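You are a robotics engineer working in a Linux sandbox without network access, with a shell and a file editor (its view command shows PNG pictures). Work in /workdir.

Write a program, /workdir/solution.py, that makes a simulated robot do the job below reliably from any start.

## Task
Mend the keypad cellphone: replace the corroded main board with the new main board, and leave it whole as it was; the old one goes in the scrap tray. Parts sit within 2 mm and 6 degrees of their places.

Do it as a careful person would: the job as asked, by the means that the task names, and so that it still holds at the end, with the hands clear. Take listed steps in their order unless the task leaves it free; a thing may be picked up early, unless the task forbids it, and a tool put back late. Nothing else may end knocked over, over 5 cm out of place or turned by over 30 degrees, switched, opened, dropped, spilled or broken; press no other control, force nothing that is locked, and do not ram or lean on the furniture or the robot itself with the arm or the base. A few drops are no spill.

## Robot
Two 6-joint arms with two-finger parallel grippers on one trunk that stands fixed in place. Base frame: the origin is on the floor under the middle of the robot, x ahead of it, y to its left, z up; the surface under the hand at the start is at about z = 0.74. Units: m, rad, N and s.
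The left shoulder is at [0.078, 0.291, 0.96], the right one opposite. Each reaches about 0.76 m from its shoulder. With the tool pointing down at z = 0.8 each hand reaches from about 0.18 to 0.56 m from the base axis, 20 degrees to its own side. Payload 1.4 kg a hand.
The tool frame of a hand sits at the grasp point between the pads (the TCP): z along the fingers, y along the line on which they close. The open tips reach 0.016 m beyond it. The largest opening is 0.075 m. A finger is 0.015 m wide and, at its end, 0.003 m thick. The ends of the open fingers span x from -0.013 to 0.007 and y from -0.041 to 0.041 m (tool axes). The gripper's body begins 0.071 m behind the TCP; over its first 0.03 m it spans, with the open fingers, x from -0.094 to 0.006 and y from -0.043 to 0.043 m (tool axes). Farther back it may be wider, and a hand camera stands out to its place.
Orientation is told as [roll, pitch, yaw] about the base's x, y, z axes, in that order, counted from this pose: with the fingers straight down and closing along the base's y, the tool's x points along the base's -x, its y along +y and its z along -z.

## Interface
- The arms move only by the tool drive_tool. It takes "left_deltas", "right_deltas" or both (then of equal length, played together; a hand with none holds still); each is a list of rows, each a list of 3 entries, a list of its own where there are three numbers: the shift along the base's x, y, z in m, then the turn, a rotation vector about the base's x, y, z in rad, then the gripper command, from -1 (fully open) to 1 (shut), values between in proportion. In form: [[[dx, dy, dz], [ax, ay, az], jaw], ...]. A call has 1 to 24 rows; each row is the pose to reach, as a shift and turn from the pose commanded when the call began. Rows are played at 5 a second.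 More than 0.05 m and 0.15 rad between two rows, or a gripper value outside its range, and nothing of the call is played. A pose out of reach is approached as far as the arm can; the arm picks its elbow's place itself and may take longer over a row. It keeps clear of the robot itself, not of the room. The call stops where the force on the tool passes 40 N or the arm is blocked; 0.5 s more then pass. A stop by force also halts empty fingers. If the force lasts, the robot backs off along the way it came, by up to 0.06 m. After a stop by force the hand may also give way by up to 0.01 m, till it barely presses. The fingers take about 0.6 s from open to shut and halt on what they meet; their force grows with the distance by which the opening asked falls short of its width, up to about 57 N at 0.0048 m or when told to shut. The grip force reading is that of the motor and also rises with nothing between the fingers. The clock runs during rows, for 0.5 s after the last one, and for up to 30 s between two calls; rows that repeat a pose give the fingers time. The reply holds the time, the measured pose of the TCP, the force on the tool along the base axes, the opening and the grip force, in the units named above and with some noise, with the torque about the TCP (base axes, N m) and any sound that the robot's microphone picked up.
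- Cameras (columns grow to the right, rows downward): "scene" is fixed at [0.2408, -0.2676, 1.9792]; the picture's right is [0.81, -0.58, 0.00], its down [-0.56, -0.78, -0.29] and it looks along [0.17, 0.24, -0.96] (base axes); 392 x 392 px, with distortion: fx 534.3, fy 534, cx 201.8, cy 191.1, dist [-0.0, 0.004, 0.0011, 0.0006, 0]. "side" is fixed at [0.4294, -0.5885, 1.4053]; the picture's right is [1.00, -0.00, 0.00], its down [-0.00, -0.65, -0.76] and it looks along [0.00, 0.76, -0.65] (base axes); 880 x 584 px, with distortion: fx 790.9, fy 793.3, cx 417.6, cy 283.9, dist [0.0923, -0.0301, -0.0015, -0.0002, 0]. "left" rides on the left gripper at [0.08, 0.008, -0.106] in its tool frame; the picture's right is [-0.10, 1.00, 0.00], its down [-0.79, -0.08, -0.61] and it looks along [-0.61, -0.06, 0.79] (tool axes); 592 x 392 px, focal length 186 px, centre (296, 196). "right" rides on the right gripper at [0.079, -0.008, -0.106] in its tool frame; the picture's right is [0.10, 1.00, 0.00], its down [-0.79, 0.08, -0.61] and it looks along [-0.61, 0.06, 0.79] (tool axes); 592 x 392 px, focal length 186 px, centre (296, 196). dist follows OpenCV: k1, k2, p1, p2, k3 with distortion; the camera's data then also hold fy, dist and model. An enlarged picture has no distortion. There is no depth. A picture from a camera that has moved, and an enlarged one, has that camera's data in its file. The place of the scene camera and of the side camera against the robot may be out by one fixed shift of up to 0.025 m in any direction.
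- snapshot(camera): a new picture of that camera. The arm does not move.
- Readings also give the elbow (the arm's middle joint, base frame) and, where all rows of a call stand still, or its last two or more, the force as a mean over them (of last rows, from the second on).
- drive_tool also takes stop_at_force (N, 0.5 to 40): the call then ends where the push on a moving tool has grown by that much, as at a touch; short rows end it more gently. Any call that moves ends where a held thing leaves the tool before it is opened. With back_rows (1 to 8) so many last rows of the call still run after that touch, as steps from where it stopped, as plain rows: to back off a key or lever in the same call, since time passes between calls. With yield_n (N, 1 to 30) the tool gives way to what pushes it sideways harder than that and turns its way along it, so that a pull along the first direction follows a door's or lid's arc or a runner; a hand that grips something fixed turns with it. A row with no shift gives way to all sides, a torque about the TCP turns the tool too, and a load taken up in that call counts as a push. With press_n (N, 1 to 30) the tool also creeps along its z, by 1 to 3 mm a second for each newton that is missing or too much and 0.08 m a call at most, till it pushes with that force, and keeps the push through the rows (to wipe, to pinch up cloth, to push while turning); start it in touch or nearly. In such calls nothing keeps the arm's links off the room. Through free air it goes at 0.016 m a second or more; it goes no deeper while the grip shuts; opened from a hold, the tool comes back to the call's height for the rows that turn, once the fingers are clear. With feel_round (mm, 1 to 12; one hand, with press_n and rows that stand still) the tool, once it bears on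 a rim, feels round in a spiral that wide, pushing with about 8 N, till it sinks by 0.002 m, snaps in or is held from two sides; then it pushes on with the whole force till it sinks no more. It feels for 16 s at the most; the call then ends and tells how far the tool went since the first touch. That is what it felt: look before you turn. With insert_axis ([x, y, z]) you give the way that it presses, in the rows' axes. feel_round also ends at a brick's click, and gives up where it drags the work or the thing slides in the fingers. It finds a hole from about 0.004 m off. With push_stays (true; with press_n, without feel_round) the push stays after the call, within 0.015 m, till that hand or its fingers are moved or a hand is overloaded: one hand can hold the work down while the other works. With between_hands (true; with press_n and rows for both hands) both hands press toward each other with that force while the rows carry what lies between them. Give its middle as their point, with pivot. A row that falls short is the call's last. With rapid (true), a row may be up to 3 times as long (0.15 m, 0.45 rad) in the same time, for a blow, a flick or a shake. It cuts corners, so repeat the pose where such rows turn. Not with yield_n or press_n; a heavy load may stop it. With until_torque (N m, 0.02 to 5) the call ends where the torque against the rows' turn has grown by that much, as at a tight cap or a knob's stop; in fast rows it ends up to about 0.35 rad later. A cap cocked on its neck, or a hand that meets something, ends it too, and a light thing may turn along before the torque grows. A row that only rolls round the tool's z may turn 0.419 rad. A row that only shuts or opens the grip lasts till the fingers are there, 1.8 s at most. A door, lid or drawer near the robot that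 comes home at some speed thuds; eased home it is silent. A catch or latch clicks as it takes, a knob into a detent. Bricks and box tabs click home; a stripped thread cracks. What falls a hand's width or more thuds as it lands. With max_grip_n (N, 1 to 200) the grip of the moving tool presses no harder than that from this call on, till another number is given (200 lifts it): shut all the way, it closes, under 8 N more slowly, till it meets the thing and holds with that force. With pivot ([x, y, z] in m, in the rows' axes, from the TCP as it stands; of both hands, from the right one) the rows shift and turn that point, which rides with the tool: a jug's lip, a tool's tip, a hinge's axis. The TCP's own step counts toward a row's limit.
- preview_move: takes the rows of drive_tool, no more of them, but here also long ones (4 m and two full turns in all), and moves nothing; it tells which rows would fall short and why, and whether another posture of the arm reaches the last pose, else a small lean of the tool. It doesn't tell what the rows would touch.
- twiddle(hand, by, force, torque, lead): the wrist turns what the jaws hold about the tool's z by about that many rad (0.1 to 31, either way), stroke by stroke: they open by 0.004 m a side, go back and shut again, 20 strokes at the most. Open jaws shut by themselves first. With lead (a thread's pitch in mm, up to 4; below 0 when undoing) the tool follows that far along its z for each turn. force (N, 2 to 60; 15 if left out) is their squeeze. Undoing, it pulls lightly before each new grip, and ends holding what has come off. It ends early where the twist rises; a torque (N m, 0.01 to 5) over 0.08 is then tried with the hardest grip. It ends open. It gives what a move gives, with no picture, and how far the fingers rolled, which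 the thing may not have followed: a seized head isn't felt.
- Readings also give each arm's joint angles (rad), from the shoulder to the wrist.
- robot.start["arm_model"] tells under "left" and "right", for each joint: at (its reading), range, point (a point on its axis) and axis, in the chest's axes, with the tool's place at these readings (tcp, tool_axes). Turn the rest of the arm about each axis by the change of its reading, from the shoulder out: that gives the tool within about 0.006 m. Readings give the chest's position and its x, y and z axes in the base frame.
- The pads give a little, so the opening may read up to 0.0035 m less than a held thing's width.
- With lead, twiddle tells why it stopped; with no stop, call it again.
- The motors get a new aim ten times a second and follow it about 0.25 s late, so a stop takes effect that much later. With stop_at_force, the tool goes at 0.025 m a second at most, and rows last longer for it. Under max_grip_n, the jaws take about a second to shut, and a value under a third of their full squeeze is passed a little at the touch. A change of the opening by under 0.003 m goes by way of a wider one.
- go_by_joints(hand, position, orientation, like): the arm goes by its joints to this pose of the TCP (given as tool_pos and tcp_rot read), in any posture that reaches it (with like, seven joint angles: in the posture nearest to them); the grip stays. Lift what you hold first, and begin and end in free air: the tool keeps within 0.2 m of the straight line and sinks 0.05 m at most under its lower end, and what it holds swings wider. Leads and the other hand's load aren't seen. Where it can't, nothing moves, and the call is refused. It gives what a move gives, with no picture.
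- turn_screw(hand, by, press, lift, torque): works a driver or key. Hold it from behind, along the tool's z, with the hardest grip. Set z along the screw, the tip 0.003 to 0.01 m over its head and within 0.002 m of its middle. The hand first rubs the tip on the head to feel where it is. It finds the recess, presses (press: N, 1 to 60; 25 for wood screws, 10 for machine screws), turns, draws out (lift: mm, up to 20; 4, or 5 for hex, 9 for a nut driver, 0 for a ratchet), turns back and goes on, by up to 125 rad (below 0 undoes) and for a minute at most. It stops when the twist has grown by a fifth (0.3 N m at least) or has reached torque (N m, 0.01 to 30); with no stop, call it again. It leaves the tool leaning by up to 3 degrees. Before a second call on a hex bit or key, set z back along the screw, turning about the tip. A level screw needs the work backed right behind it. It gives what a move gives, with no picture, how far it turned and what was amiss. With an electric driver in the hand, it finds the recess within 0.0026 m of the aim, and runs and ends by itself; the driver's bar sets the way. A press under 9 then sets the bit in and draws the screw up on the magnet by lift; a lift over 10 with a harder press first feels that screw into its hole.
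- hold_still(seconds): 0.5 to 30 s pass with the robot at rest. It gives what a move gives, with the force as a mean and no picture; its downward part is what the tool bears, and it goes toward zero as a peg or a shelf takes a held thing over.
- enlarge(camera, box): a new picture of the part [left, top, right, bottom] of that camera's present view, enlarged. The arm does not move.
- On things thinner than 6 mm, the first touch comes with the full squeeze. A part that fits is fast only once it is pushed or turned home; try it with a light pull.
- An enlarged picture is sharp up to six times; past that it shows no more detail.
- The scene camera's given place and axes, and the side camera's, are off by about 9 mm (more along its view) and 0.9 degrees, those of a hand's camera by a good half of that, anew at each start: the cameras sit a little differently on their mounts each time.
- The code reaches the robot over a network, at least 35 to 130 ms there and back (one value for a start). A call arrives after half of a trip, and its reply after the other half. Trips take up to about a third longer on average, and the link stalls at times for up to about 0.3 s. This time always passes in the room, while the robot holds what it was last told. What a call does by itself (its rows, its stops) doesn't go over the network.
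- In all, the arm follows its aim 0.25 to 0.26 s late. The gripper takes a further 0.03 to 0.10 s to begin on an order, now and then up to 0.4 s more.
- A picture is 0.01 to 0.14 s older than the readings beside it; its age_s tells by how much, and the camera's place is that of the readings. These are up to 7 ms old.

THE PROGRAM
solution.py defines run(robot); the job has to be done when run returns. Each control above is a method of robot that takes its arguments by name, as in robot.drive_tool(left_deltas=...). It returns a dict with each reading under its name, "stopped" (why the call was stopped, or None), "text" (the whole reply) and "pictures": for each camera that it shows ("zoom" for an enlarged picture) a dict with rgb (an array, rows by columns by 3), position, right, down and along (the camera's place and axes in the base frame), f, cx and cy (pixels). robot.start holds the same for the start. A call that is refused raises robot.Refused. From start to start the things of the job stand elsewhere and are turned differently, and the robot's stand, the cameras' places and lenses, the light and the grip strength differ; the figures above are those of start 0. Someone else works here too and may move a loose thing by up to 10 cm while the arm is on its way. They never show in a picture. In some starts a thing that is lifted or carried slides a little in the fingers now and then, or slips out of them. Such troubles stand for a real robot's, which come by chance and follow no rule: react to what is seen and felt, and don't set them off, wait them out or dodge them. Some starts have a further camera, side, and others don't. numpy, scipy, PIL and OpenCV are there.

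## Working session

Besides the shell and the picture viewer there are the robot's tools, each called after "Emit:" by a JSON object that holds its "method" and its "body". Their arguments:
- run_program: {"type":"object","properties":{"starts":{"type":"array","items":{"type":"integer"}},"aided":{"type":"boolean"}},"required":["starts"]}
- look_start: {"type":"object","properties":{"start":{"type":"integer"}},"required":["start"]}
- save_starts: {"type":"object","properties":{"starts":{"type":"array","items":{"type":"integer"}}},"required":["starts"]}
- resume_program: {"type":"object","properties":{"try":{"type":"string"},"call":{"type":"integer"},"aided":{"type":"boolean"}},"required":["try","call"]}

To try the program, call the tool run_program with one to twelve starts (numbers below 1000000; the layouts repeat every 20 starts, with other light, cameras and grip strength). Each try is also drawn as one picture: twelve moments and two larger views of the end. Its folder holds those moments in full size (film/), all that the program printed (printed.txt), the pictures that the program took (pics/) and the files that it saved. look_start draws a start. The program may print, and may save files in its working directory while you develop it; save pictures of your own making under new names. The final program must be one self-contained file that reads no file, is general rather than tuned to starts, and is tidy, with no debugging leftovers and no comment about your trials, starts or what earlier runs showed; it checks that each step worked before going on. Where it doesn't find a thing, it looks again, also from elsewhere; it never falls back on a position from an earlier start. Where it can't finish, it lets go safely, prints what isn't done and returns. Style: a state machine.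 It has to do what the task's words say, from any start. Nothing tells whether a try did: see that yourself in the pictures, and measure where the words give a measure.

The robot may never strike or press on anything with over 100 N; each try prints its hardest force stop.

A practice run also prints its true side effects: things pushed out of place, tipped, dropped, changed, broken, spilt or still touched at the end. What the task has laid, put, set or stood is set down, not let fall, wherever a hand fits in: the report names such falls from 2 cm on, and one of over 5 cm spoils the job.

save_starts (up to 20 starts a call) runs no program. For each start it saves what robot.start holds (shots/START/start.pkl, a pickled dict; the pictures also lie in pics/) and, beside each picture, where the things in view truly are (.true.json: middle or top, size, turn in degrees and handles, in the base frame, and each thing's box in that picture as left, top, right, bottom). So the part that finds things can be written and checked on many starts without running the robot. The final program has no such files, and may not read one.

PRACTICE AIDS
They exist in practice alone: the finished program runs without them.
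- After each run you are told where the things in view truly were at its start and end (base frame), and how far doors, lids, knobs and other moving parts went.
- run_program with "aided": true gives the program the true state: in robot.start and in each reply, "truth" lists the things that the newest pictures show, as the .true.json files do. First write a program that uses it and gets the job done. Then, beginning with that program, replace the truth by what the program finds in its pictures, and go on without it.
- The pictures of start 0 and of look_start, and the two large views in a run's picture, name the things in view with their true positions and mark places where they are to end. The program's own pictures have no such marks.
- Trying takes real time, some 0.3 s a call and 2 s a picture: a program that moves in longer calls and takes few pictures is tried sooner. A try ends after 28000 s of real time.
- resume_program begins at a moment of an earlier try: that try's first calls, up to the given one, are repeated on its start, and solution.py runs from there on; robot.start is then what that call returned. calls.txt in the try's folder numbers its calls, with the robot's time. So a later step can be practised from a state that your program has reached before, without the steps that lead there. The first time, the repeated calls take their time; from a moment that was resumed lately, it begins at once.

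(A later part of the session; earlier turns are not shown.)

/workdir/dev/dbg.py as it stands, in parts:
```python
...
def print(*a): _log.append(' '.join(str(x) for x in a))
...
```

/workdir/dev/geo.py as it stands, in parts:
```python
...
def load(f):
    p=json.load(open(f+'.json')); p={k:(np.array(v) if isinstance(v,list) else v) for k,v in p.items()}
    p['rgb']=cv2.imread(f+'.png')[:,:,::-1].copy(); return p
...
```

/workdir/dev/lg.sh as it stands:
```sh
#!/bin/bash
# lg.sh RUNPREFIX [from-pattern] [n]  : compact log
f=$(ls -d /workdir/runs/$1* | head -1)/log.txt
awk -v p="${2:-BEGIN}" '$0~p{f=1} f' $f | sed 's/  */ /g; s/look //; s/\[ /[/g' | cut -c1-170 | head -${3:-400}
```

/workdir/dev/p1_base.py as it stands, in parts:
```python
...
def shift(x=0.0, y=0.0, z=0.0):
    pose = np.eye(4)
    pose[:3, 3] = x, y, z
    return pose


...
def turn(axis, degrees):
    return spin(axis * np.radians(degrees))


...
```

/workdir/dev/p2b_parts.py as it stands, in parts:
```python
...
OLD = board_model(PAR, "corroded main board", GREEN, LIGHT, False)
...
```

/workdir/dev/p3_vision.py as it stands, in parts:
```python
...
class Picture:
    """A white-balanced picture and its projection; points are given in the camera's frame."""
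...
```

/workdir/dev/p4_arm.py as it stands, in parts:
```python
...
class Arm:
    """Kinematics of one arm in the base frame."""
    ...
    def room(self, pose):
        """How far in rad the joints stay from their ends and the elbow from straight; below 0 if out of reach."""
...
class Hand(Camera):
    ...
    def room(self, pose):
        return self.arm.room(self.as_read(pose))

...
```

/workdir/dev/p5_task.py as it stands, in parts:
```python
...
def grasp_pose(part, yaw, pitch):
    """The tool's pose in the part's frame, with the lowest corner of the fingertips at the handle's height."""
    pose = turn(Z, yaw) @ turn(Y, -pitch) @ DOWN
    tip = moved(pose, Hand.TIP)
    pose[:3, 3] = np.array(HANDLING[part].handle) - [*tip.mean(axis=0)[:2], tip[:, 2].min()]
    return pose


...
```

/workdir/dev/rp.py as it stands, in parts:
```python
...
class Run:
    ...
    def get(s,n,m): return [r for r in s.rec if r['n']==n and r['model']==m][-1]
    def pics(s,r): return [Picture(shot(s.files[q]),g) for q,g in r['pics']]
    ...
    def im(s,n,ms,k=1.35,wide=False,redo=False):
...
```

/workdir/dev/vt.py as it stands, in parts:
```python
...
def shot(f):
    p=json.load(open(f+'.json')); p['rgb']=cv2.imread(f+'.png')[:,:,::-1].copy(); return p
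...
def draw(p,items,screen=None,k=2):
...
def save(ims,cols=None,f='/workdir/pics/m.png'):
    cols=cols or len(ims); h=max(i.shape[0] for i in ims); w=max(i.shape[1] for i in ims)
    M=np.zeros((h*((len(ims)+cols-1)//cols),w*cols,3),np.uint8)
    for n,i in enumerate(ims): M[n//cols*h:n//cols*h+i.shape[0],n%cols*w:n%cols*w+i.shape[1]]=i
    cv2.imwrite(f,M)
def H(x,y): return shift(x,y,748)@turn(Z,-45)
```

View /workdir/pics/m.png

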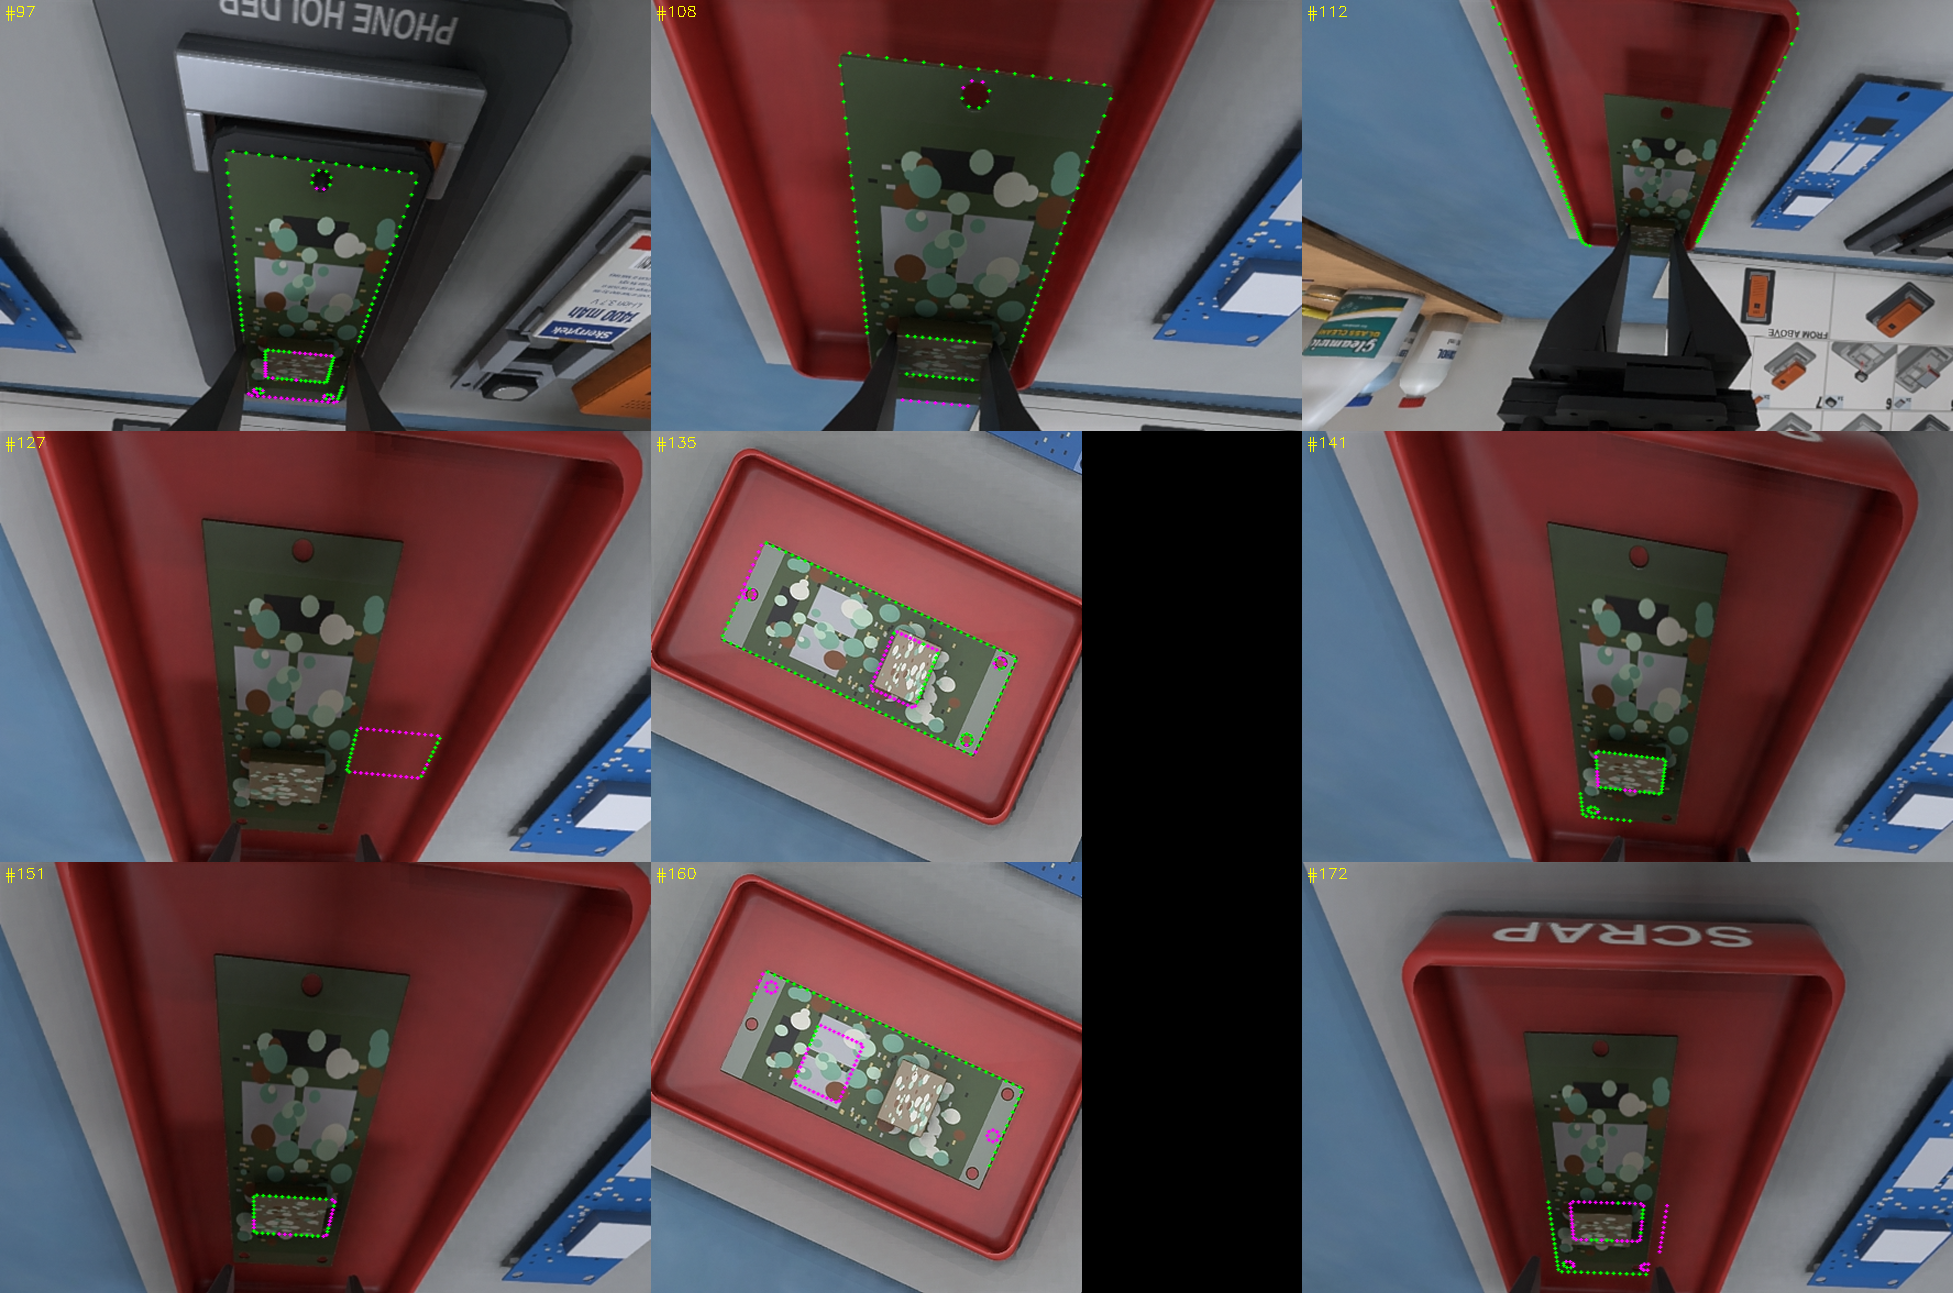

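```bash
cd /workdir/dev; ./lg.sh 017_start0 "#271 t" 90 | grep -v "out of reach"; grep -m1 "out of reach" ../runs/017_start0/log.txt;  sed -n '303,312p;385,400p' ../runs/017_start0/calls.txt | cut -c1-330
```

```text
#271 t=379 APPROACH new fit
 plan right yaw 90 pitch 21 room [0.13, 0.18]
 #277 new b0.64/134 p0.87/210 [135.9 0.6 6.8 -0. 0. 0.1] tool [1.2 16.3 38.1] lag 0 Fz 0.9 
#277 t=388 REACH new fit
 #281 new b0.72/123 p0.80/179 [136. 0.7 6.8 0. 0. 0.1] tool [-0.1 14.9 11.3] lag 3 Fz -2.1 
 #285 new b0.84/126 p0.82/195 [136.2 0.7 7.1 0.1 -0.1 0. ] tool [0.9 20.8 19.3] lag 4 Fz 0.0 
 #288 new b0.73/124 p0.80/182 [136. 0.7 6.9 0. -0. 0.1] tool [-0.4 15.9 12.3] lag 5 Fz -0.2 
 #292 new b0.66/91 p0.80/176 [136.4 0.5 7.3 -0. 0.2 0.2] tool [-0.8 19.3 4.4] lag 1 Fz 0.9 
#292 t=399 GRIP new fit
 #296 new b0.69/95 p0.79/135 [136.5 -0.8 7.6 0.3 0.1 -1.1] tool [-0.1 20.8 4.4] lag -2 Fz -0.4 
#296 t=402 CARRY new fit
 #301 new b0.70/123 p0.76/130 [136.4 0.2 37.3 -0.2 0.4 -1.2] tool [-0.6 20.9 4.1] lag 5 Fz -0.6 
 #305 new b0.88/108 p0.83/143 [23.2 -0.3 6.1 5.5 -4.4 1.5] tool [-0.4 20.8 6. ] lag 8 Fz -2.7 
#305 t=411 FIT new fit
 #307 new b0.86/130 p0.89/155 [20.8 0.2 8.5 6.7 -6.7 3.7] tool [-0.4 21.6 6. ] lag -4 Fz -0.5 
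 #309 new b0.92/132 p0.88/155 [19.3 0.7 8.8 6.8 -7.3 5.1] tool [-0.2 22. 6. ] lag -5 Fz 0.3 
 #311 new b0.91/125 p0.86/153 [19.1 0.8 8.8 6.6 -7.9 5.2] tool [-0.2 22. 6. ] lag -5 Fz -0.7 
 #313 new b0.91/127 p0.88/155 [18.8 0.9 9.2 6.8 -8. 5.4] tool [-0.2 22.1 6. ] lag -5 Fz -0.1 
 #315 new b0.90/127 p0.85/152 [18.6 1.1 8.7 6.5 -7.6 5.7] tool [-0.2 22.2 6.1] lag -4 Fz 0.2 
 #317 new b0.89/131 p0.87/154 [18.3 1.2 8.9 6.7 -7.1 6.1] tool [-0.1 22.4 6.1] lag -5 Fz 0.8 
 #319 new b0.88/142 p0.82/150 [16.7 1.6 9.6 7.5 -7. 7.6] tool [-0.1 23. 6. ] lag -6 Fz -2.7 
 #321 new b0.87/139 p0.84/161 [14.1 2.1 10.2 8. -6.3 10.4] tool [0.3 23.7 6.1] lag -5 Fz 0.1 
 #323 new b0.88/133 p0.83/158 [14. 2.1 10.1 7.9 -6.3 10.5] tool [0.3 23.8 6.1] lag -6 Fz -2.6 
 #325 new b0.89/132 p0.84/160 [13.5 2.1 10.1 7.8 -6. 11.1] tool [0.4 23.9 6.1] lag -4 Fz 0.5 
 #327 new b0.85/134 p0.80/158 [10.1 2.6 10.1 8. -5.5 14.5] tool [1.1 24.9 6.1] lag -5 Fz 0.5 
fit: the new main board slipped out of the fingers
#328 t=430 RECOVER new fit
#332 t=434 APPROACH new fit
 plan left yaw 90 pitch 0 room [0.41, 0.31]
 #335 new b0.78/164 p0.11/25 [-30.8 -6.4 0. 0. 0. 13.7] tool [0.4 19.2 35.8] lag 3 Fz 0.4 NOT SEEN
 #337 scan left new True 0.90/220 [-4.4 -19.9 23.4 -0.6 1.2 53.5]
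#337 t=441 APPROACH new fit
 plan left yaw 0 pitch 0 room [0.32, 0.24]
 #340 new b0.82/153 p0.95/204 [-4. -20.2 -0.2 -0.8 1.3 53.4] tool [-0.2 17.6 34.5] lag -0 Fz -0.3 
#340 t=448 REACH new fit
 #344 new b0.77/127 p0.94/181 [-4.1 -20.2 -0.3 -0.8 1.4 53.4] tool [-1.4 16.6 13. ] lag 0 Fz 1.2 
 #347 new b0.76/110 p0.93/175 [-4. -20.1 -0.3 -0.9 1.3 53.4] tool [-0.4 17.9 2. ] lag -0 Fz 0.7 
#347 t=456 GRIP new fit
 #350 new b0.80/118 p0.92/162 [-4.1 -20.5 -0. -1.1 1.8 53.5] tool [-0.1 17.9 2.2] lag -2 Fz 2.3 
#350 t=459 CARRY new fit
 #354 new b0.81/129 p0.90/160 [-4.5 -18.4 14.3 0.2 -0.2 53.5] tool [0.1 17.9 2.1] lag 4 Fz -1.2 
 #357 new b0.83/148 p0.91/161 [0.9 0.5 14. 0.6 -0.8 0.6] tool [-0. 18. 2.1] lag 0 Fz 0.1 
#357 t=467 FIT new fit
 #359 new b0.88/181 p0.93/165 [-0.1 0.1 9.6 0.1 -0.1 -0.1] tool [0.1 17.9 1.9] lag 1 Fz 0.7 
 #361 new b0.92/189 p0.92/162 [-0.2 0.1 7.3 0.1 -0.1 -0.1] tool [0.1 17.9 2. ] lag -1 Fz 0.5 
 #363 new b0.91/192 p0.93/164 [0.1 -0.8 2.8 -0.3 0.4 -0.1] tool [0.1 17.9 2. ] lag 0 Fz 0.9 
 #365 new b0.92/194 p0.93/164 [0.4 -0.6 0.1 -0.2 0.5 -0.2] tool [-0. 17.9 2. ] lag -0 Fz 1.3 
#365 t=473 PRESS new fit
#366 t=477 RELEASE new fit
#369 t=481 APPROACH new fit
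 plan left yaw 90 pitch 0 room [0.31]
 #372 new b0.89/204 p0.90/198 [0.4 -0. -0.3 -0.4 0.4 -0.3] tool [1.7 16.3 36.9] lag 5 Fz 0.1 
#372 t=485 APPROACH frame fit
 plan left yaw 90 pitch 0 room [0.52, 0.32]
 #377 frame b0.83/249 p0.92/228 [-108.5 1.5 7.1 0.3 0.6 0.3] tool [-2.2 16.5 35.9] lag -0 Fz 1.1 
#377 t=489 REACH frame fit
 #382 frame b0.91/211 p0.88/239 [-108.5 1.5 7. 0.2 0.2 0.3] tool [-0.5 17.2 16.7] lag 1 Fz 1.0 
 #386 frame b0.90/180 p0.92/243 [-108.6 1.4 7. 0.2 0.2 0.3] tool [0.2 15.1 2. ] lag 1 Fz 0.2 
#386 t=496 GRIP frame fit
 #390 frame b0.88/182 p0.89/225 [-109. 1.2 7.3 0.1 0.6 0.9] tool [-0.1 14.7 1.5] lag 3 Fz 0.0 
#390 t=500 CARRY frame fit
 #394 frame b0.87/236 p0.76/194 [-109.7 0.9 39.3 -0.1 -0. 0.7] tool [-0.1 14.8 1.4] lag 5 Fz -1.9 
 #395 > left ['stopped in row 7 (left hand): the held thing left the tool; the commanded pose is now the measured one'] F [-0.9, -0.2, -0.4]
carry: the inner frame slipped out of the fingers
#395 t=506 RECOVER frame fit
#395 t=506 GIVE_UP frame fit
Not done: inner frame not in place, back cover not in place
  #308 > right ["right hand out of reach, approached as far as the arm can: row 1 (row 1: the arm can't take that pose from this posture; short by 0.003 m and 0.035 rad)"] F [5.5, -5.7, 0.3]
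303 410.3 s drive_tool
304 411.1 s drive_tool
305 411.1 s enlarge
306 412.9 s drive_tool
307 412.9 s enlarge
308 414.3 s drive_tool
309 414.4 s enlarge
310 415.7 s drive_tool
311 415.8 s enlarge
312 417.0 s drive_tool
385 496.5 s enlarge
386 496.6 s snapshot
387 498.1 s drive_tool
388 499.5 s drive_tool
389 499.6 s enlarge
390 499.7 s snapshot
391 502.4 s drive_tool
392 503.1 s drive_tool
393 503.2 s enlarge
394 503.3 s snapshot
395 506.3 s drive_tool
396 508.3 s drive_tool
397 509.3 s drive_tool
398 512.5 s drive_tool
```

```bash
cd /workdir/dev; ./lg.sh 017_start11 "APPROACH old" 28; ./lg.sh 017_start2 "APPROACH old" 14
```

```text
#84 t=77 APPROACH old scrap
 plan right yaw 90 pitch 48 room [0.23, 0.1]
 calibrate right True [77.2 -7.8 -103.9] 0.79/90
 bench [479.8 175.2 745. 0. 0. -45.1] offset [24.2 -6. -11. ] lean [-2. -0.6 -2.1] 0.62/214
 #92 old b0.45/98 p0.71/127 [-0.8 -0.5 6. 0.2 -0.8 -0.3] tool [1.4 19.7 33.1] lag -4 Fz -1.5 
 #94 scan right old True 0.72/128 [-0.9 0.3 30.2 0.3 -0.9 -0.4]
#94 t=100 REACH old scrap
 #98 old b0.65/146 p0.48/62 [-0.7 -0.1 6.2 0.3 -0.9 -0.4] tool [0.4 19.4 12.7] lag -4 Fz 1.0 NOT SEEN
reach: the corroded main board is lost from sight
#98 t=107 RECOVER old scrap
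#101 t=110 APPROACH old scrap
 plan right yaw 90 pitch 48 room [0.22, 0.1]
 #103 old b0.79/142 p0.50/89 [-0.7 -0.1 6.2 0.3 -0.9 -0.4] tool [-1.5 16.9 36.3] lag 7 Fz -2.0 NOT SEEN
 #105 scan right old True 0.81/145 [0. -0.3 23.8 -0.2 -0.1 -0. ]
#105 t=119 REACH old scrap
 #110 old b0.71/135 p0.64/105 [0.2 0.5 -0.2 -0.3 -0.6 -0. ] tool [-2.1 16.4 16.3] lag -3 Fz -0.5 
 #112 old b0.72/146 p0.61/106 [0.3 0.5 -0.2 -0.2 -0.2 -0.1] tool [-0.2 18.4 17.6] lag -2 Fz 1.0 
 #117 old b0.75/130 p0.56/55 [0.3 0.5 -0.2 -0.2 -0.2 -0.1] tool [0.8 18.7 6.3] lag -7 Fz 1.5 NOT SEEN
reach: the corroded main board is lost from sight
#117 t=132 RECOVER old scrap
#120 t=136 APPROACH old scrap
 plan right yaw 90 pitch 48 room [0.22, 0.1]
 #121 old b0.73/161 p0.72/128 [-0.2 0.3 0.1 0. -0.3 0. ] tool [1.9 16. 34.1] lag 6 Fz -1.2 
 #123 scan right old True 0.76/136 [-0.5 0. 23.8 -0. -0.3 0. ]
#123 t=136 REACH old scrap
 #128 old b0.74/145 p0.61/97 [0.1 0.1 -0.4 -0.1 0.2 -0.1] tool [2. 17.4 16.7] lag -2 Fz 0.1 
 #130 old b0.74/128 p0.54/47 [0.1 0.1 -0.4 -0.1 0.2 -0.1] tool [1.5 17.8 6.6] lag -3 Fz 0.4 NOT SEEN
reach: the corroded main board is lost from sight
#80 t=84 APPROACH old scrap
 plan right yaw 90 pitch 51 room [0.27, 0.04]
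 calibrate right True [76.4 -9.5 -108.9] 0.81/92
 bench [484.6 167.9 745. 0. 0. -45.5] offset [-24. -0.4 -4. ] lean [-0.1 -3.4 2.9] 0.70/204
 #88 old b0.76/160 p0.75/133 [0.3 0. 0. -0.2 -0. 0. ] tool [1.2 16.6 35.4] lag -1 Fz -0.3 
 #90 scan right old True 0.72/128 [0.2 0.9 24.1 -0.1 -0.1 -0. ]
#90 t=107 REACH old scrap
 #93 old b0.71/146 p0.67/97 [0.4 0.6 -0.3 -0.3 -0.3 -0. ] tool [-1.9 17.6 20.1] lag -4 Fz 1.1 
 #98 old b0.71/127 p0.52/52 [0.4 0.6 -0.3 -0.3 -0.3 -0. ] tool [-1.3 19.7 6.3] lag -8 Fz 1.4 NOT SEEN
reach: the corroded main board is lost from sight
#98 t=118 RECOVER old scrap
#102 t=123 APPROACH old scrap
approach: no hand reaches the corroded main board
#102 t=123 RECOVER old scrap
```

```bash
cd /workdir/dev; ls ../runs/017_start0/film; python3 - <<'E'
from rp import *
R=Run('017_start0'); a=[R.im(305,'new',1.1),R.im(394,'frame',1.1)]
R=Run('017_start11'); a+=[R.im(92,'bench old',1.1),R.im(98,'bench old',1.1),R.im(117,'bench old',1.1),R.im(130,'bench old',1.1,True)]
save(a,3)
E
```

```text
00_0s.png
01_21s.png
02_44s.png
03_70s.png
04_100s.png
05_125s.png
06_159s.png
07_207s.png
08_273s.png
09_347s.png
10_428s.png
11_513s.png
```

View /workdir/pics/m.png

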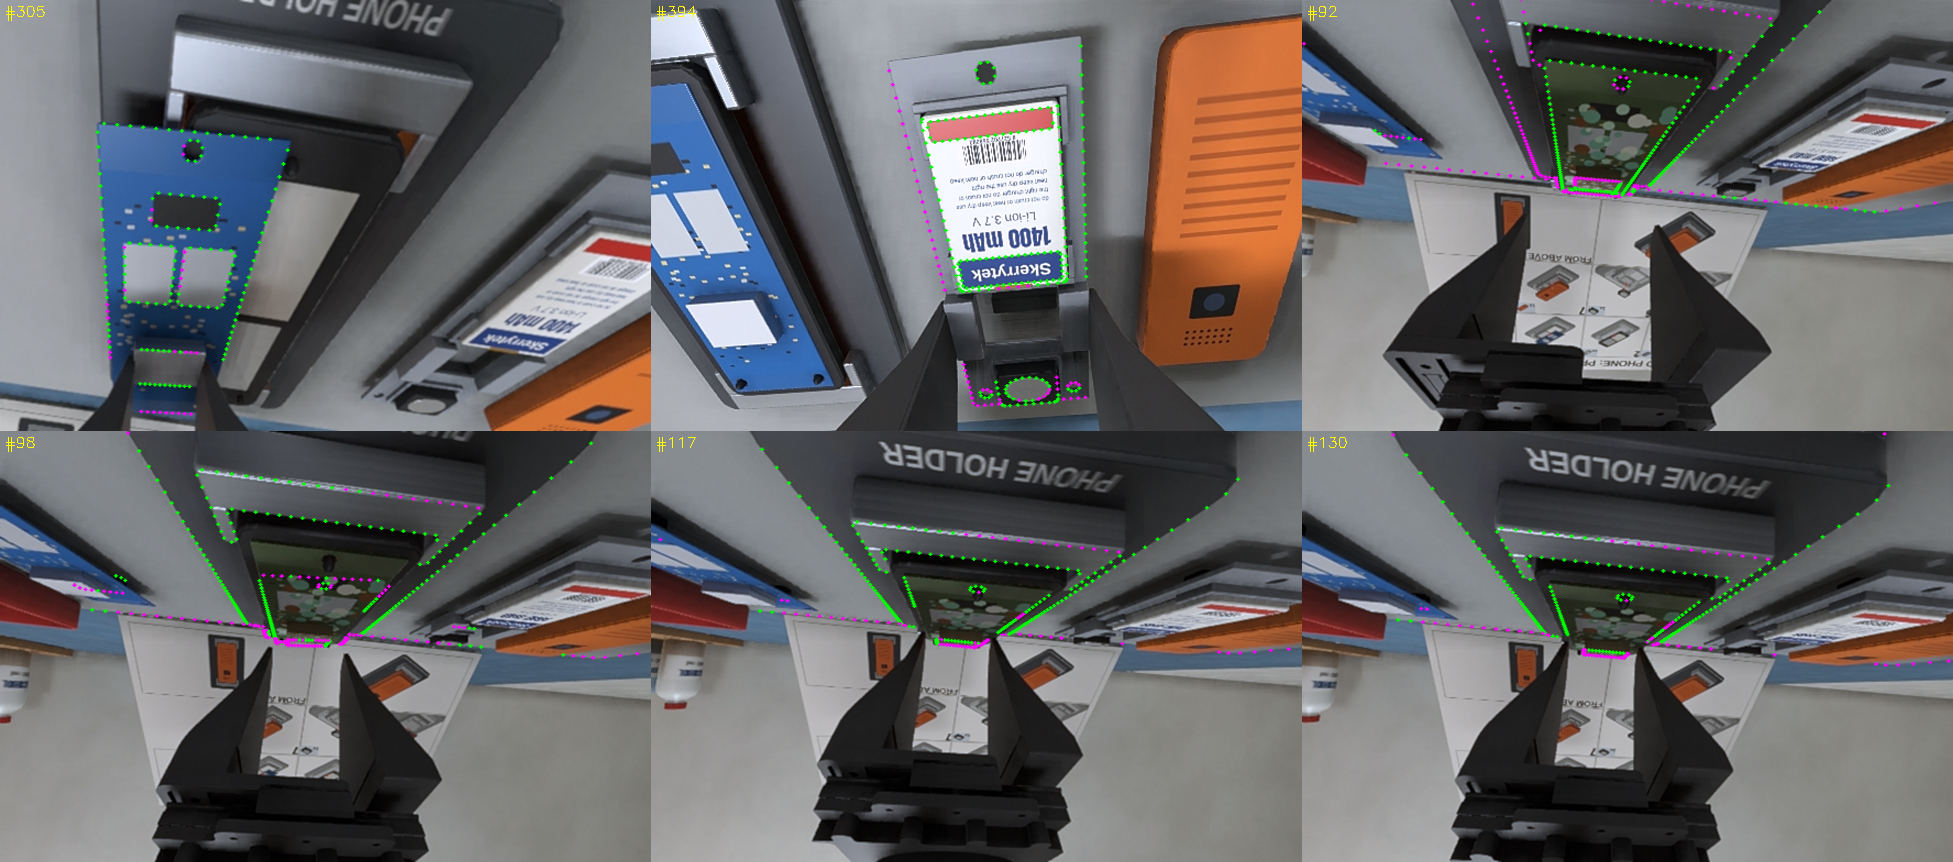

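View /workdir/runs/017_start0/film.png

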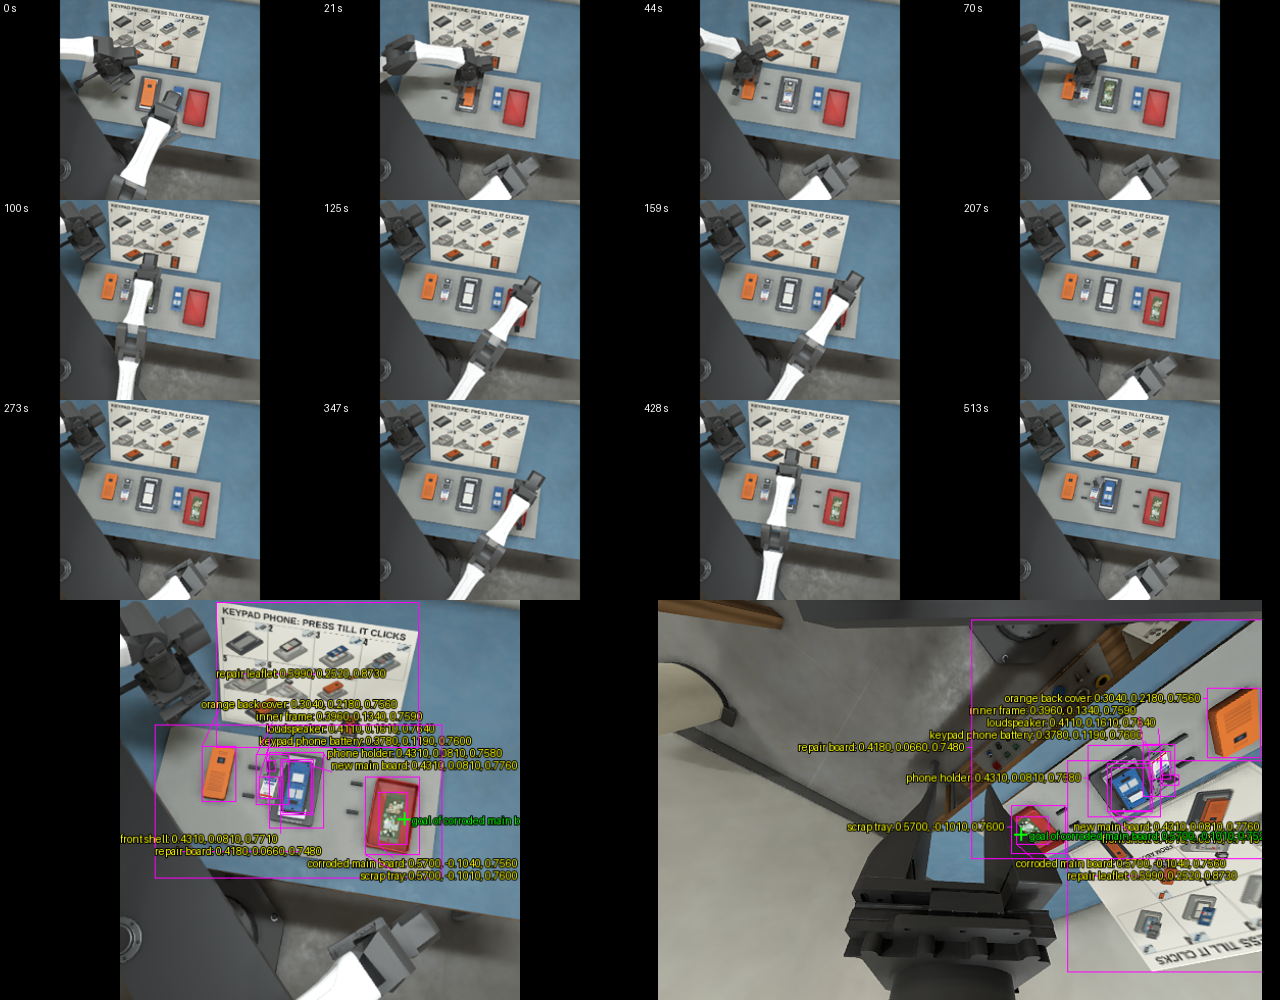

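```bash
cd /workdir/dev; cat > a8.py <<'E'
from vt import *
import pickle
exec(open('p5_task.py').read())
st=pickle.load(open('/workdir/shots/0/start.pkl','rb'))
A={s:Arm(st,s) for s in('left','right')}
print(A['right'].low,A['right'].high)
def minp(side,B,place,yaw,m=0.05):
    for p in range(0,64,2):
        if all(A[side].room(B@shift(z=l)@place@grasp_pose(OLD,yaw,p))>m for l in (0,32)): return p
    return '-'
for c in [(432,80),(503,151),(361,151),(503,80),(467,186),(467,115),(467,45),(397,115)]:
    B=H(*c)
    print(c,'R phone',minp('right',B,shift(z=24),90),'new',minp('right',B,shift(135,0,7),90),'tray',minp('right',B,shift(255,0,4),90),
      'tray near',minp('right',B,shift(255,-17,4),90),minp('right',B,shift(235,-17,4),90),'turn',minp('right',B,shift(255,-10,4)@turn(Z,-15),90),'flip',minp('right',B,shift(245,-17,4)@turn(Z,180),-90),
      '| L new y0',minp('left',B,shift(135,0,7),0),'y90',minp('left',B,shift(135,0,7),90),'tray y0',minp('left',B,shift(235,0,4),0), 'R-90',minp('right',B,shift(255,0,4),-90))
E
python3 a8.py; ls ../shots; python3 - <<'E'
import json,glob,numpy as np
for s in range(20):
    f=sorted(glob.glob(f'/workdir/shots/{s}/pics/*scene.true.json'))
    if not f: continue
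    t=json.load(open(f[0]))
    if s==0: print(str(t)[:900])
E
```

```text
[-2.58 -1.54  0.03 -1.54  0.03 -2.06] [3.02 2.06 3.05 1.54 3.11 2.06]
(432, 80) R phone 18 new 20 tray 30 tray near 26 24 turn 26 flip 18 | L new y0 20 y90 - tray y0 44 R-90 -
(503, 151) R phone 40 new 42 tray 54 tray near 50 48 turn 48 flip 40 | L new y0 28 y90 - tray y0 52 R-90 -
(361, 151) R phone 20 new 16 tray 22 tray near 18 16 turn 20 flip 10 | L new y0 0 y90 0 tray y0 20 R-90 -
(503, 80) R phone 28 new 34 tray 48 tray near 44 42 turn 42 flip 34 | L new y0 36 y90 - tray y0 62 R-90 -
(467, 186) R phone 40 new 40 tray 48 tray near 44 42 turn 44 flip 34 | L new y0 18 y90 28 tray y0 40 R-90 -
(467, 115) R phone 28 new 32 tray 42 tray near 38 36 turn 38 flip 28 | L new y0 24 y90 - tray y0 46 R-90 -
(467, 45) R phone 18 new 24 tray 36 tray near 34 30 turn 32 flip 24 | L new y0 32 y90 - tray y0 56 R-90 -
(397, 115) R phone 18 new 18 tray 26 tray near 22 20 turn 22 flip 12 | L new y0 10 y90 8 tray y0 32 R-90 -
0
1
10
11
12
13
14
15
16
17
18
19
2
3
4
5
6
7
8
9
{'time_s': 0.0, 'things': [{'name': 'new main board', 'centre': [0.528, -0.015, 0.76], 'size': [0.045, 0.117, 0.008], 'yaw': -45.0, 'tilt': 0, 'foot_top_z': [0.756, 0.764], 'box': [223, 169, 242, 218]}, {'name': 'front shell', 'centre': [0.432, 0.08, 0.771], 'size': [0.054, 0.126, 0.013], 'yaw': -45.0, 'tilt': 0, 'foot_top_z': [0.764, 0.777], 'box': [159, 162, 189, 210]}, {'name': 'orange back cover', 'centre': [0.432, 0.08, 0.78], 'size': [0.054, 0.126, 0.015], 'yaw': -45.0, 'tilt': 0, 'foot_top_z': [0.772, 0.787], 'box': [158, 154, 189, 209]}, {'name': 'scrap', 'top': [0.571, -0.101, 0.752], 'size': [0.094, 0.159], 'yaw': 133.0}, {'name': 'phone holder', 'centre': [0.432, 0.08, 0.758], 'size': [0.1, 0.17, 0.021], 'yaw': -45.0, 'tilt': 0, 'foot_top_z':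 [0.748, 0.769], 'box': [147, 149, 200, 220]}, {'name': 'repair board', 'centre': [0.418, 0.066, 0.748], 'size': [0.66, 0.27, 0.016], 'ya
```

```bash
cd /workdir; ls pics | head -40; ls runs/017_start11/pics | sed -n '1,12p'; python3 - <<'E'
import json
t=json.load(open('/workdir/shots/0/pics/000_scene.true.json'))
for x in t['things']: print({k:v for k,v in x.items() if k!='box'})
E
python3 - <<'E'
import json,glob,numpy as np
for s in range(20):
    t={x['name']:x for f in glob.glob(f'/workdir/shots/{s}/pics/*.true.json') for x in json.load(open(f))['things']}
    h=np.array(t['phone holder']['centre'][:2]); 
    def b(n):
        if n not in t: return None
        d=(np.array(t[n].get('centre',t[n].get('top'))[:2])-h)*1000; return (round((d[0]-d[1])*.7071),round((d[0]+d[1])*.7071),t[n].get('yaw'))
    print(s,h,b('scrap tray'),b('new main board'),b('repair leaflet'),[f.split('_')[-1][:-4] for f in glob.glob(f'/workdir/shots/{s}/pics/*side.png')])
E
```

```text
a.png
b.png
m.png
m_scene.png
m_side.png
000_left.json
000_left.png
000_right.json
000_right.png
000_scene.json
000_scene.png
000_side.json
000_side.png
003_scene.json
003_scene.png
004_zoom.json
004_zoom.png
{'name': 'new main board', 'centre': [0.528, -0.015, 0.76], 'size': [0.045, 0.117, 0.008], 'yaw': -45.0, 'tilt': 0, 'foot_top_z': [0.756, 0.764]}
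{'name': 'front shell', 'centre': [0.432, 0.08, 0.771], 'size': [0.054, 0.126, 0.013], 'yaw': -45.0, 'tilt': 0, 'foot_top_z': [0.764, 0.777]}
{'name': 'orange back cover', 'centre': [0.432, 0.08, 0.78], 'size': [0.054, 0.126, 0.015], 'yaw': -45.0, 'tilt': 0, 'foot_top_z': [0.772, 0.787]}
{'name': 'scrap', 'top': [0.571, -0.101, 0.752], 'size': [0.094, 0.159], 'yaw': 133.0}
{'name': 'phone holder', 'centre': [0.432, 0.08, 0.758], 'size': [0.1, 0.17, 0.021], 'yaw': -45.0, 'tilt': 0, 'foot_top_z': [0.748, 0.769]}
{'name': 'repair board', 'centre': [0.418, 0.066, 0.748], 'size': [0.66, 0.27, 0.016], 'yaw': -45.0, 'tilt': 0, 'foot_top_z': [0.74, 0.756]}
{'name': 'scrap tray', 'centre': [0.571, -0.101, 0.76], 'size': [0.1, 0.165, 0.025], 'yaw': 133.0, 'tilt': 0, 'foot_top_z': [0.748, 0.773]}
{'name': 'repair leaflet', 'centre': [0.599, 0.252, 0.873], 'size': [0.42, 0.193, 0.265], 'yaw': -45.0, 'tilt': 0, 'foot_top_z': [0.74, 1.005]}
0 [0.432 0.08 ] (226, -30, 133.0) (135, 1, -45.0) (-4, 240, -45.0) ['side']
1 [0.432 0.08 ] (255, 0, -45.0) (135, 1, -45.0) (5, 243, -49.0) ['side']
2 [0.503 0.151] None (135, -1, -45.0) (2, 240, -48.0) ['side']
3 [0.432 0.08 ] (255, 0, -45.0) (136, 0, -45.0) (0, 235, -45.0) ['side']
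4 [0.361 0.151] (256, 0, -45.0) (136, 0, -45.0) (11, 241, -48.0) ['side']
5 [0.361 0.151] (255, 1, -45.0) (136, 0, -45.0) (-21, 235, -45.0) ['side']
6 [0.503 0.08 ] None (135, -1, -45.0) (-15, 233, -47.0) ['side']
7 [0.432 0.08 ] (255, 0, -45.0) (136, 0, -45.0) (7, 242, -45.0) ['side']
8 [0.432 0.08 ] (255, 0, -45.0) (135, 1, -45.0) (-13, 240, -45.0) ['side']
9 [0.432 0.08 ] (255, 0, -45.0) (135, 1, -45.0) (-4, 230, -44.0) ['side']
10 [0.432 0.08 ] (255, 0, -45.0) (135, 1, -45.0) (-33, 244, -49.0) ['side']
11 [0.467 0.186] (232, 8, -53.0) (135, 1, -45.0) (-12, 240, -48.0) ['side']
12 [0.503 0.08 ] (255, 0, -45.0) (134, 0, -45.0) (-1, 238, -42.0) ['side']
13 [0.467 0.115] (255, 1, -45.0) (135, 1, -45.0) (-4, 241, -43.0) ['side']
14 [0.432 0.08 ] (255, 0, -45.0) (136, 0, -45.0) (1, 239, -43.0) ['side']
15 [0.467 0.045] (256, 0, -45.0) (136, 0, -45.0) (-14, 233, -47.0) ['side']
16 [0.467 0.186] (255, 1, -45.0) (135, 1, -45.0) (7, 240, -44.0) ['side']
17 [0.432 0.08 ] (255, 0, -45.0) (136, 0, -45.0) (-1, 234, -43.0) ['side']
18 [0.397 0.115] (255, 0, -45.0) (134, 0, -45.0) (-17, 239, -43.0) ['side']
19 [0.397 0.115] (255, 0, -45.0) (134, 0, -45.0) (5, 231, -46.0) ['side']
```

```bash
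cd /workdir/dev; python3 - <<'E'
from vt import *
ims=[]
for s in (4,2):
    p=Picture(shot(f'/workdir/shots/{s}/pics/000_side'))
    ims.append(draw(p,[],None,1.1))
save(ims,2)
E
cat ../runs/017_start4/calls.txt | head -14; grep -n "heard" ../runs/016*/log.txt | cut -c1-150
```

```text
1 1.8 s drive_tool
2 4.6 s drive_tool
3 4.7 s snapshot
4 4.8 s enlarge
5 5.7 s snapshot
6 5.9 s enlarge
7 6.9 s enlarge
8 7.7 s enlarge
9 8.7 s enlarge
10 9.1 s enlarge
11 11.4 s enlarge
12 14.5 s drive_tool
13 15.2 s drive_tool
14 15.3 s enlarge
15:  #31 > left ['heard: pop'] F [-4.0, 2.4, -1.7]
32:  #65 > left ['heard: pop'] F [-0.1, -0.5, -1.0]
300:  #692 > left ['heard: snap'] F [1.0, -0.6, 2.0]
```

View /workdir/pics/m.png

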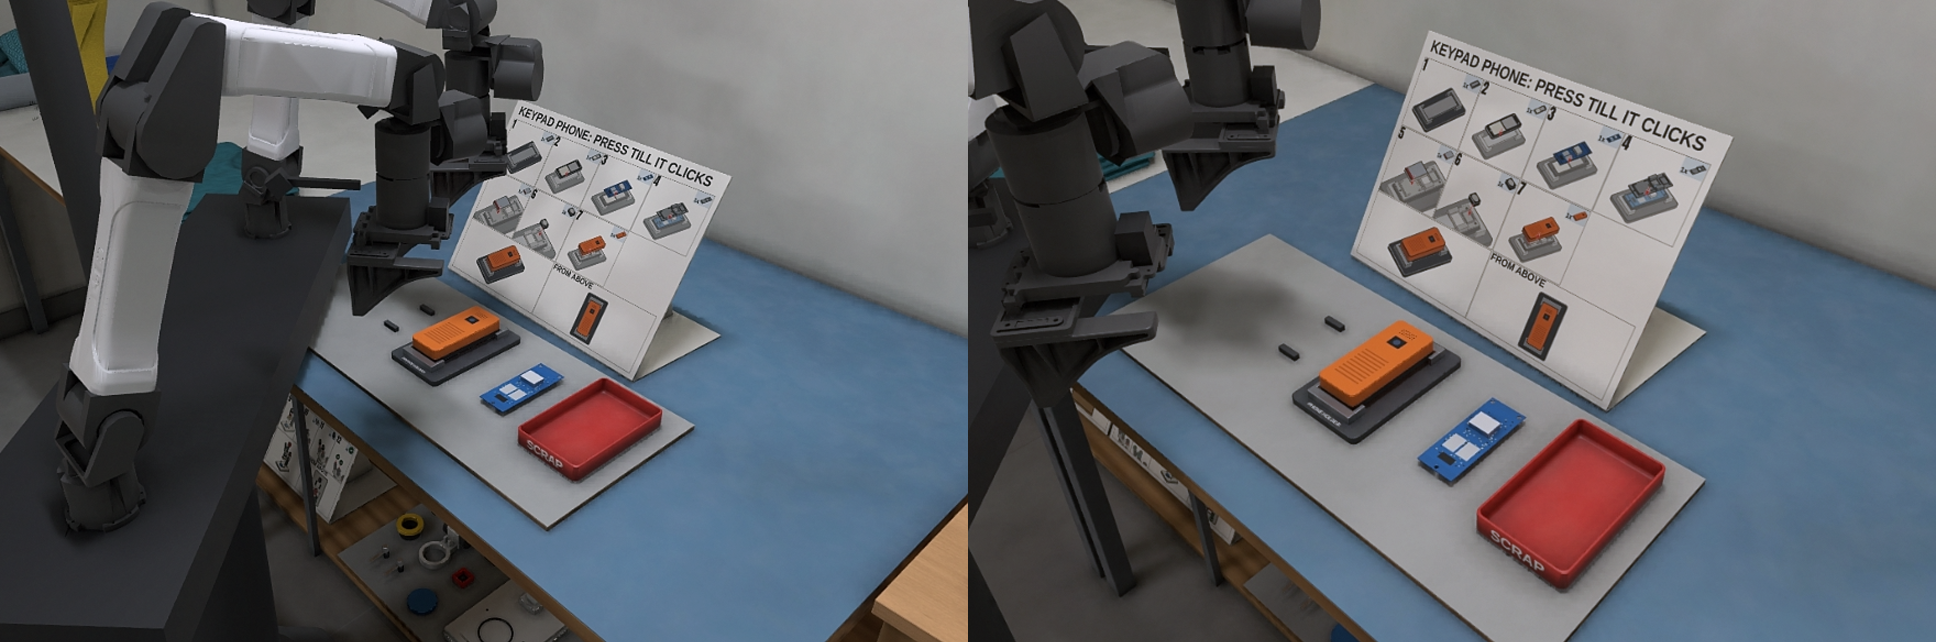

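```bash
cd /workdir/dev; python3 - <<'E'
from rp import *
R=Run('017_start0'); 
r=R.get(377,'frame'); p=sorted(R.pics(r),key=lambda p:-p.f)[0]
a=[draw(p,[],None,1.6)]
R=Run('017_start11'); r=R.get(117,'old'); p=sorted(R.pics(r),key=lambda p:-p.f)[0]
im=draw(p,[],None,4); a.append(im[500:1130,1400:2368])
R=Run('017_start4'); 
print([(r['n'],r['model'],round(r['support'],2),r['count']) for r in R.rec[:14]])
r=[r for r in R.rec if r['model']=='frame'][0]; p=sorted(R.pics(r),key=lambda p:-p.f)[0]
a.append(draw(p,[],None,1.6))
r=R.rec[1]; a.append(R.im(r['n'],'cover',1.05))
save(a,2)
E
grep -h -i -E "speaker|battery" ../runs/0*/printed.txt | head -5 | cut -c1-600; ls ../runs/005_start0 ../runs/009_start0
```

```text
[(4, 'cover', 0.89, 209), (6, 'cover', 0.89, 197), (7, 'cover', 0.25, 48), (8, 'tray', 1.0, 186), (9, 'tray', 1.0, 186), (10, 'new', 0.98, 255), (11, 'new', 0.9, 233), (18, 'bench', 0.74, 201), (21, 'bench', 0.83, 187), (21, 'cover', 0.98, 218), (25, 'bench', 0.85, 169), (25, 'cover', 0.99, 220), (27, 'bench', 0.84, 158), (27, 'cover', 0.96, 213)]
{'new main board': ([0.528, -0.015, 0.76], [0.045, 0.117, 0.008]), 'front shell': ([0.432, 0.08, 0.771], [0.054, 0.126, 0.013]), 'orange back cover': ([0.431, 0.081, 0.802], [0.054, 0.126, 0.015]), 'scrap': (None, [0.094, 0.159]), 'phone holder': ([0.432, 0.08, 0.758], [0.1, 0.17, 0.021]), 'repair board': ([0.418, 0.066, 0.748], [0.66, 0.27, 0.016]), 'scrap tray': ([0.571, -0.101, 0.76], [0.1, 0.165, 0.025]), 'repair leaflet': ([0.599, 0.252, 0.873], [0.42, 0.193, 0.265]), 'keypad phone battery': ([0.416, 0.064, 0.779], [0.034, 0.05, 0.007]), 'inner frame': ([0.432, 0.08, 0.778], [0.047, 0.119
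{'new main board': ([0.528, -0.015, 0.76], [0.045, 0.117, 0.008], [0.756, 0.764]), 'front shell': ([0.432, 0.08, 0.771], [0.054, 0.126, 0.013], [0.764, 0.777]), 'orange back cover': ([0.313, 0.201, 0.756], [0.054, 0.126, 0.015], [0.748, 0.763]), 'scrap': (None, [0.094, 0.159], None), 'phone holder': ([0.432, 0.08, 0.758], [0.1, 0.17, 0.021], [0.748, 0.769]), 'repair board': ([0.418, 0.066, 0.748], [0.66, 0.27, 0.016], [0.74, 0.756]), 'repair leaflet': ([0.599, 0.252, 0.873], [0.42, 0.193, 0.265], [0.74, 1.005]), 'scrap tray': ([0.571, -0.101, 0.76], [0.1, 0.165, 0.025], [0.748, 0.773]), 'keypa
{'new main board': ([0.528, -0.015, 0.76], [0.045, 0.117, 0.008], [0.756, 0.764]), 'keypad phone battery': ([0.416, 0.064, 0.779], [0.034, 0.05, 0.007], [0.776, 0.783]), 'loudspeaker': ([0.464, 0.112, 0.78], [0.022, 0.016, 0.008], [0.776, 0.784]), 'front shell': ([0.432, 0.08, 0.771], [0.054, 0.126, 0.013], [0.764, 0.777]), 'inner frame': ([0.432, 0.08, 0.778], [0.047, 0.119, 0.009], [0.773, 0.782]), 'orange back cover': ([0.314, 0.201, 0.756], [0.054, 0.126, 0.015], [0.748, 0.763]), 'corroded main board': ([0.432, 0.08, 0.776], [0.045, 0.117, 0.008], [0.772, 0.78]), 'scrap': (None, [0.094, 0.
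  truth {'keypad phone battery': ([0.413, 0.065, 0.794], -45.0, 1), 'loudspeaker': ([0.461, 0.113, 0.795], -45.0, 1), 'inner frame': ([0.429, 0.081, 0.793], -45.0, 1), 'corroded main board': ([0.432, 0.08, 0.776], -45.0, 0)}
  truth {'keypad phone battery': ([0.338, 0.142, 0.762], -45.0, 0), 'loudspeaker': ([0.386, 0.19, 0.762], -45.0, 0), 'inner frame': ([0.354, 0.158, 0.76], -45.0, 0), 'corroded main board': ([0.429, 0.081, 0.792], -45.0, 1)}
../runs/005_start0:
calls.txt
film.png
printed.txt
solution.py

../runs/009_start0:
calls.txt
film.png
printed.txt
solution.py
```

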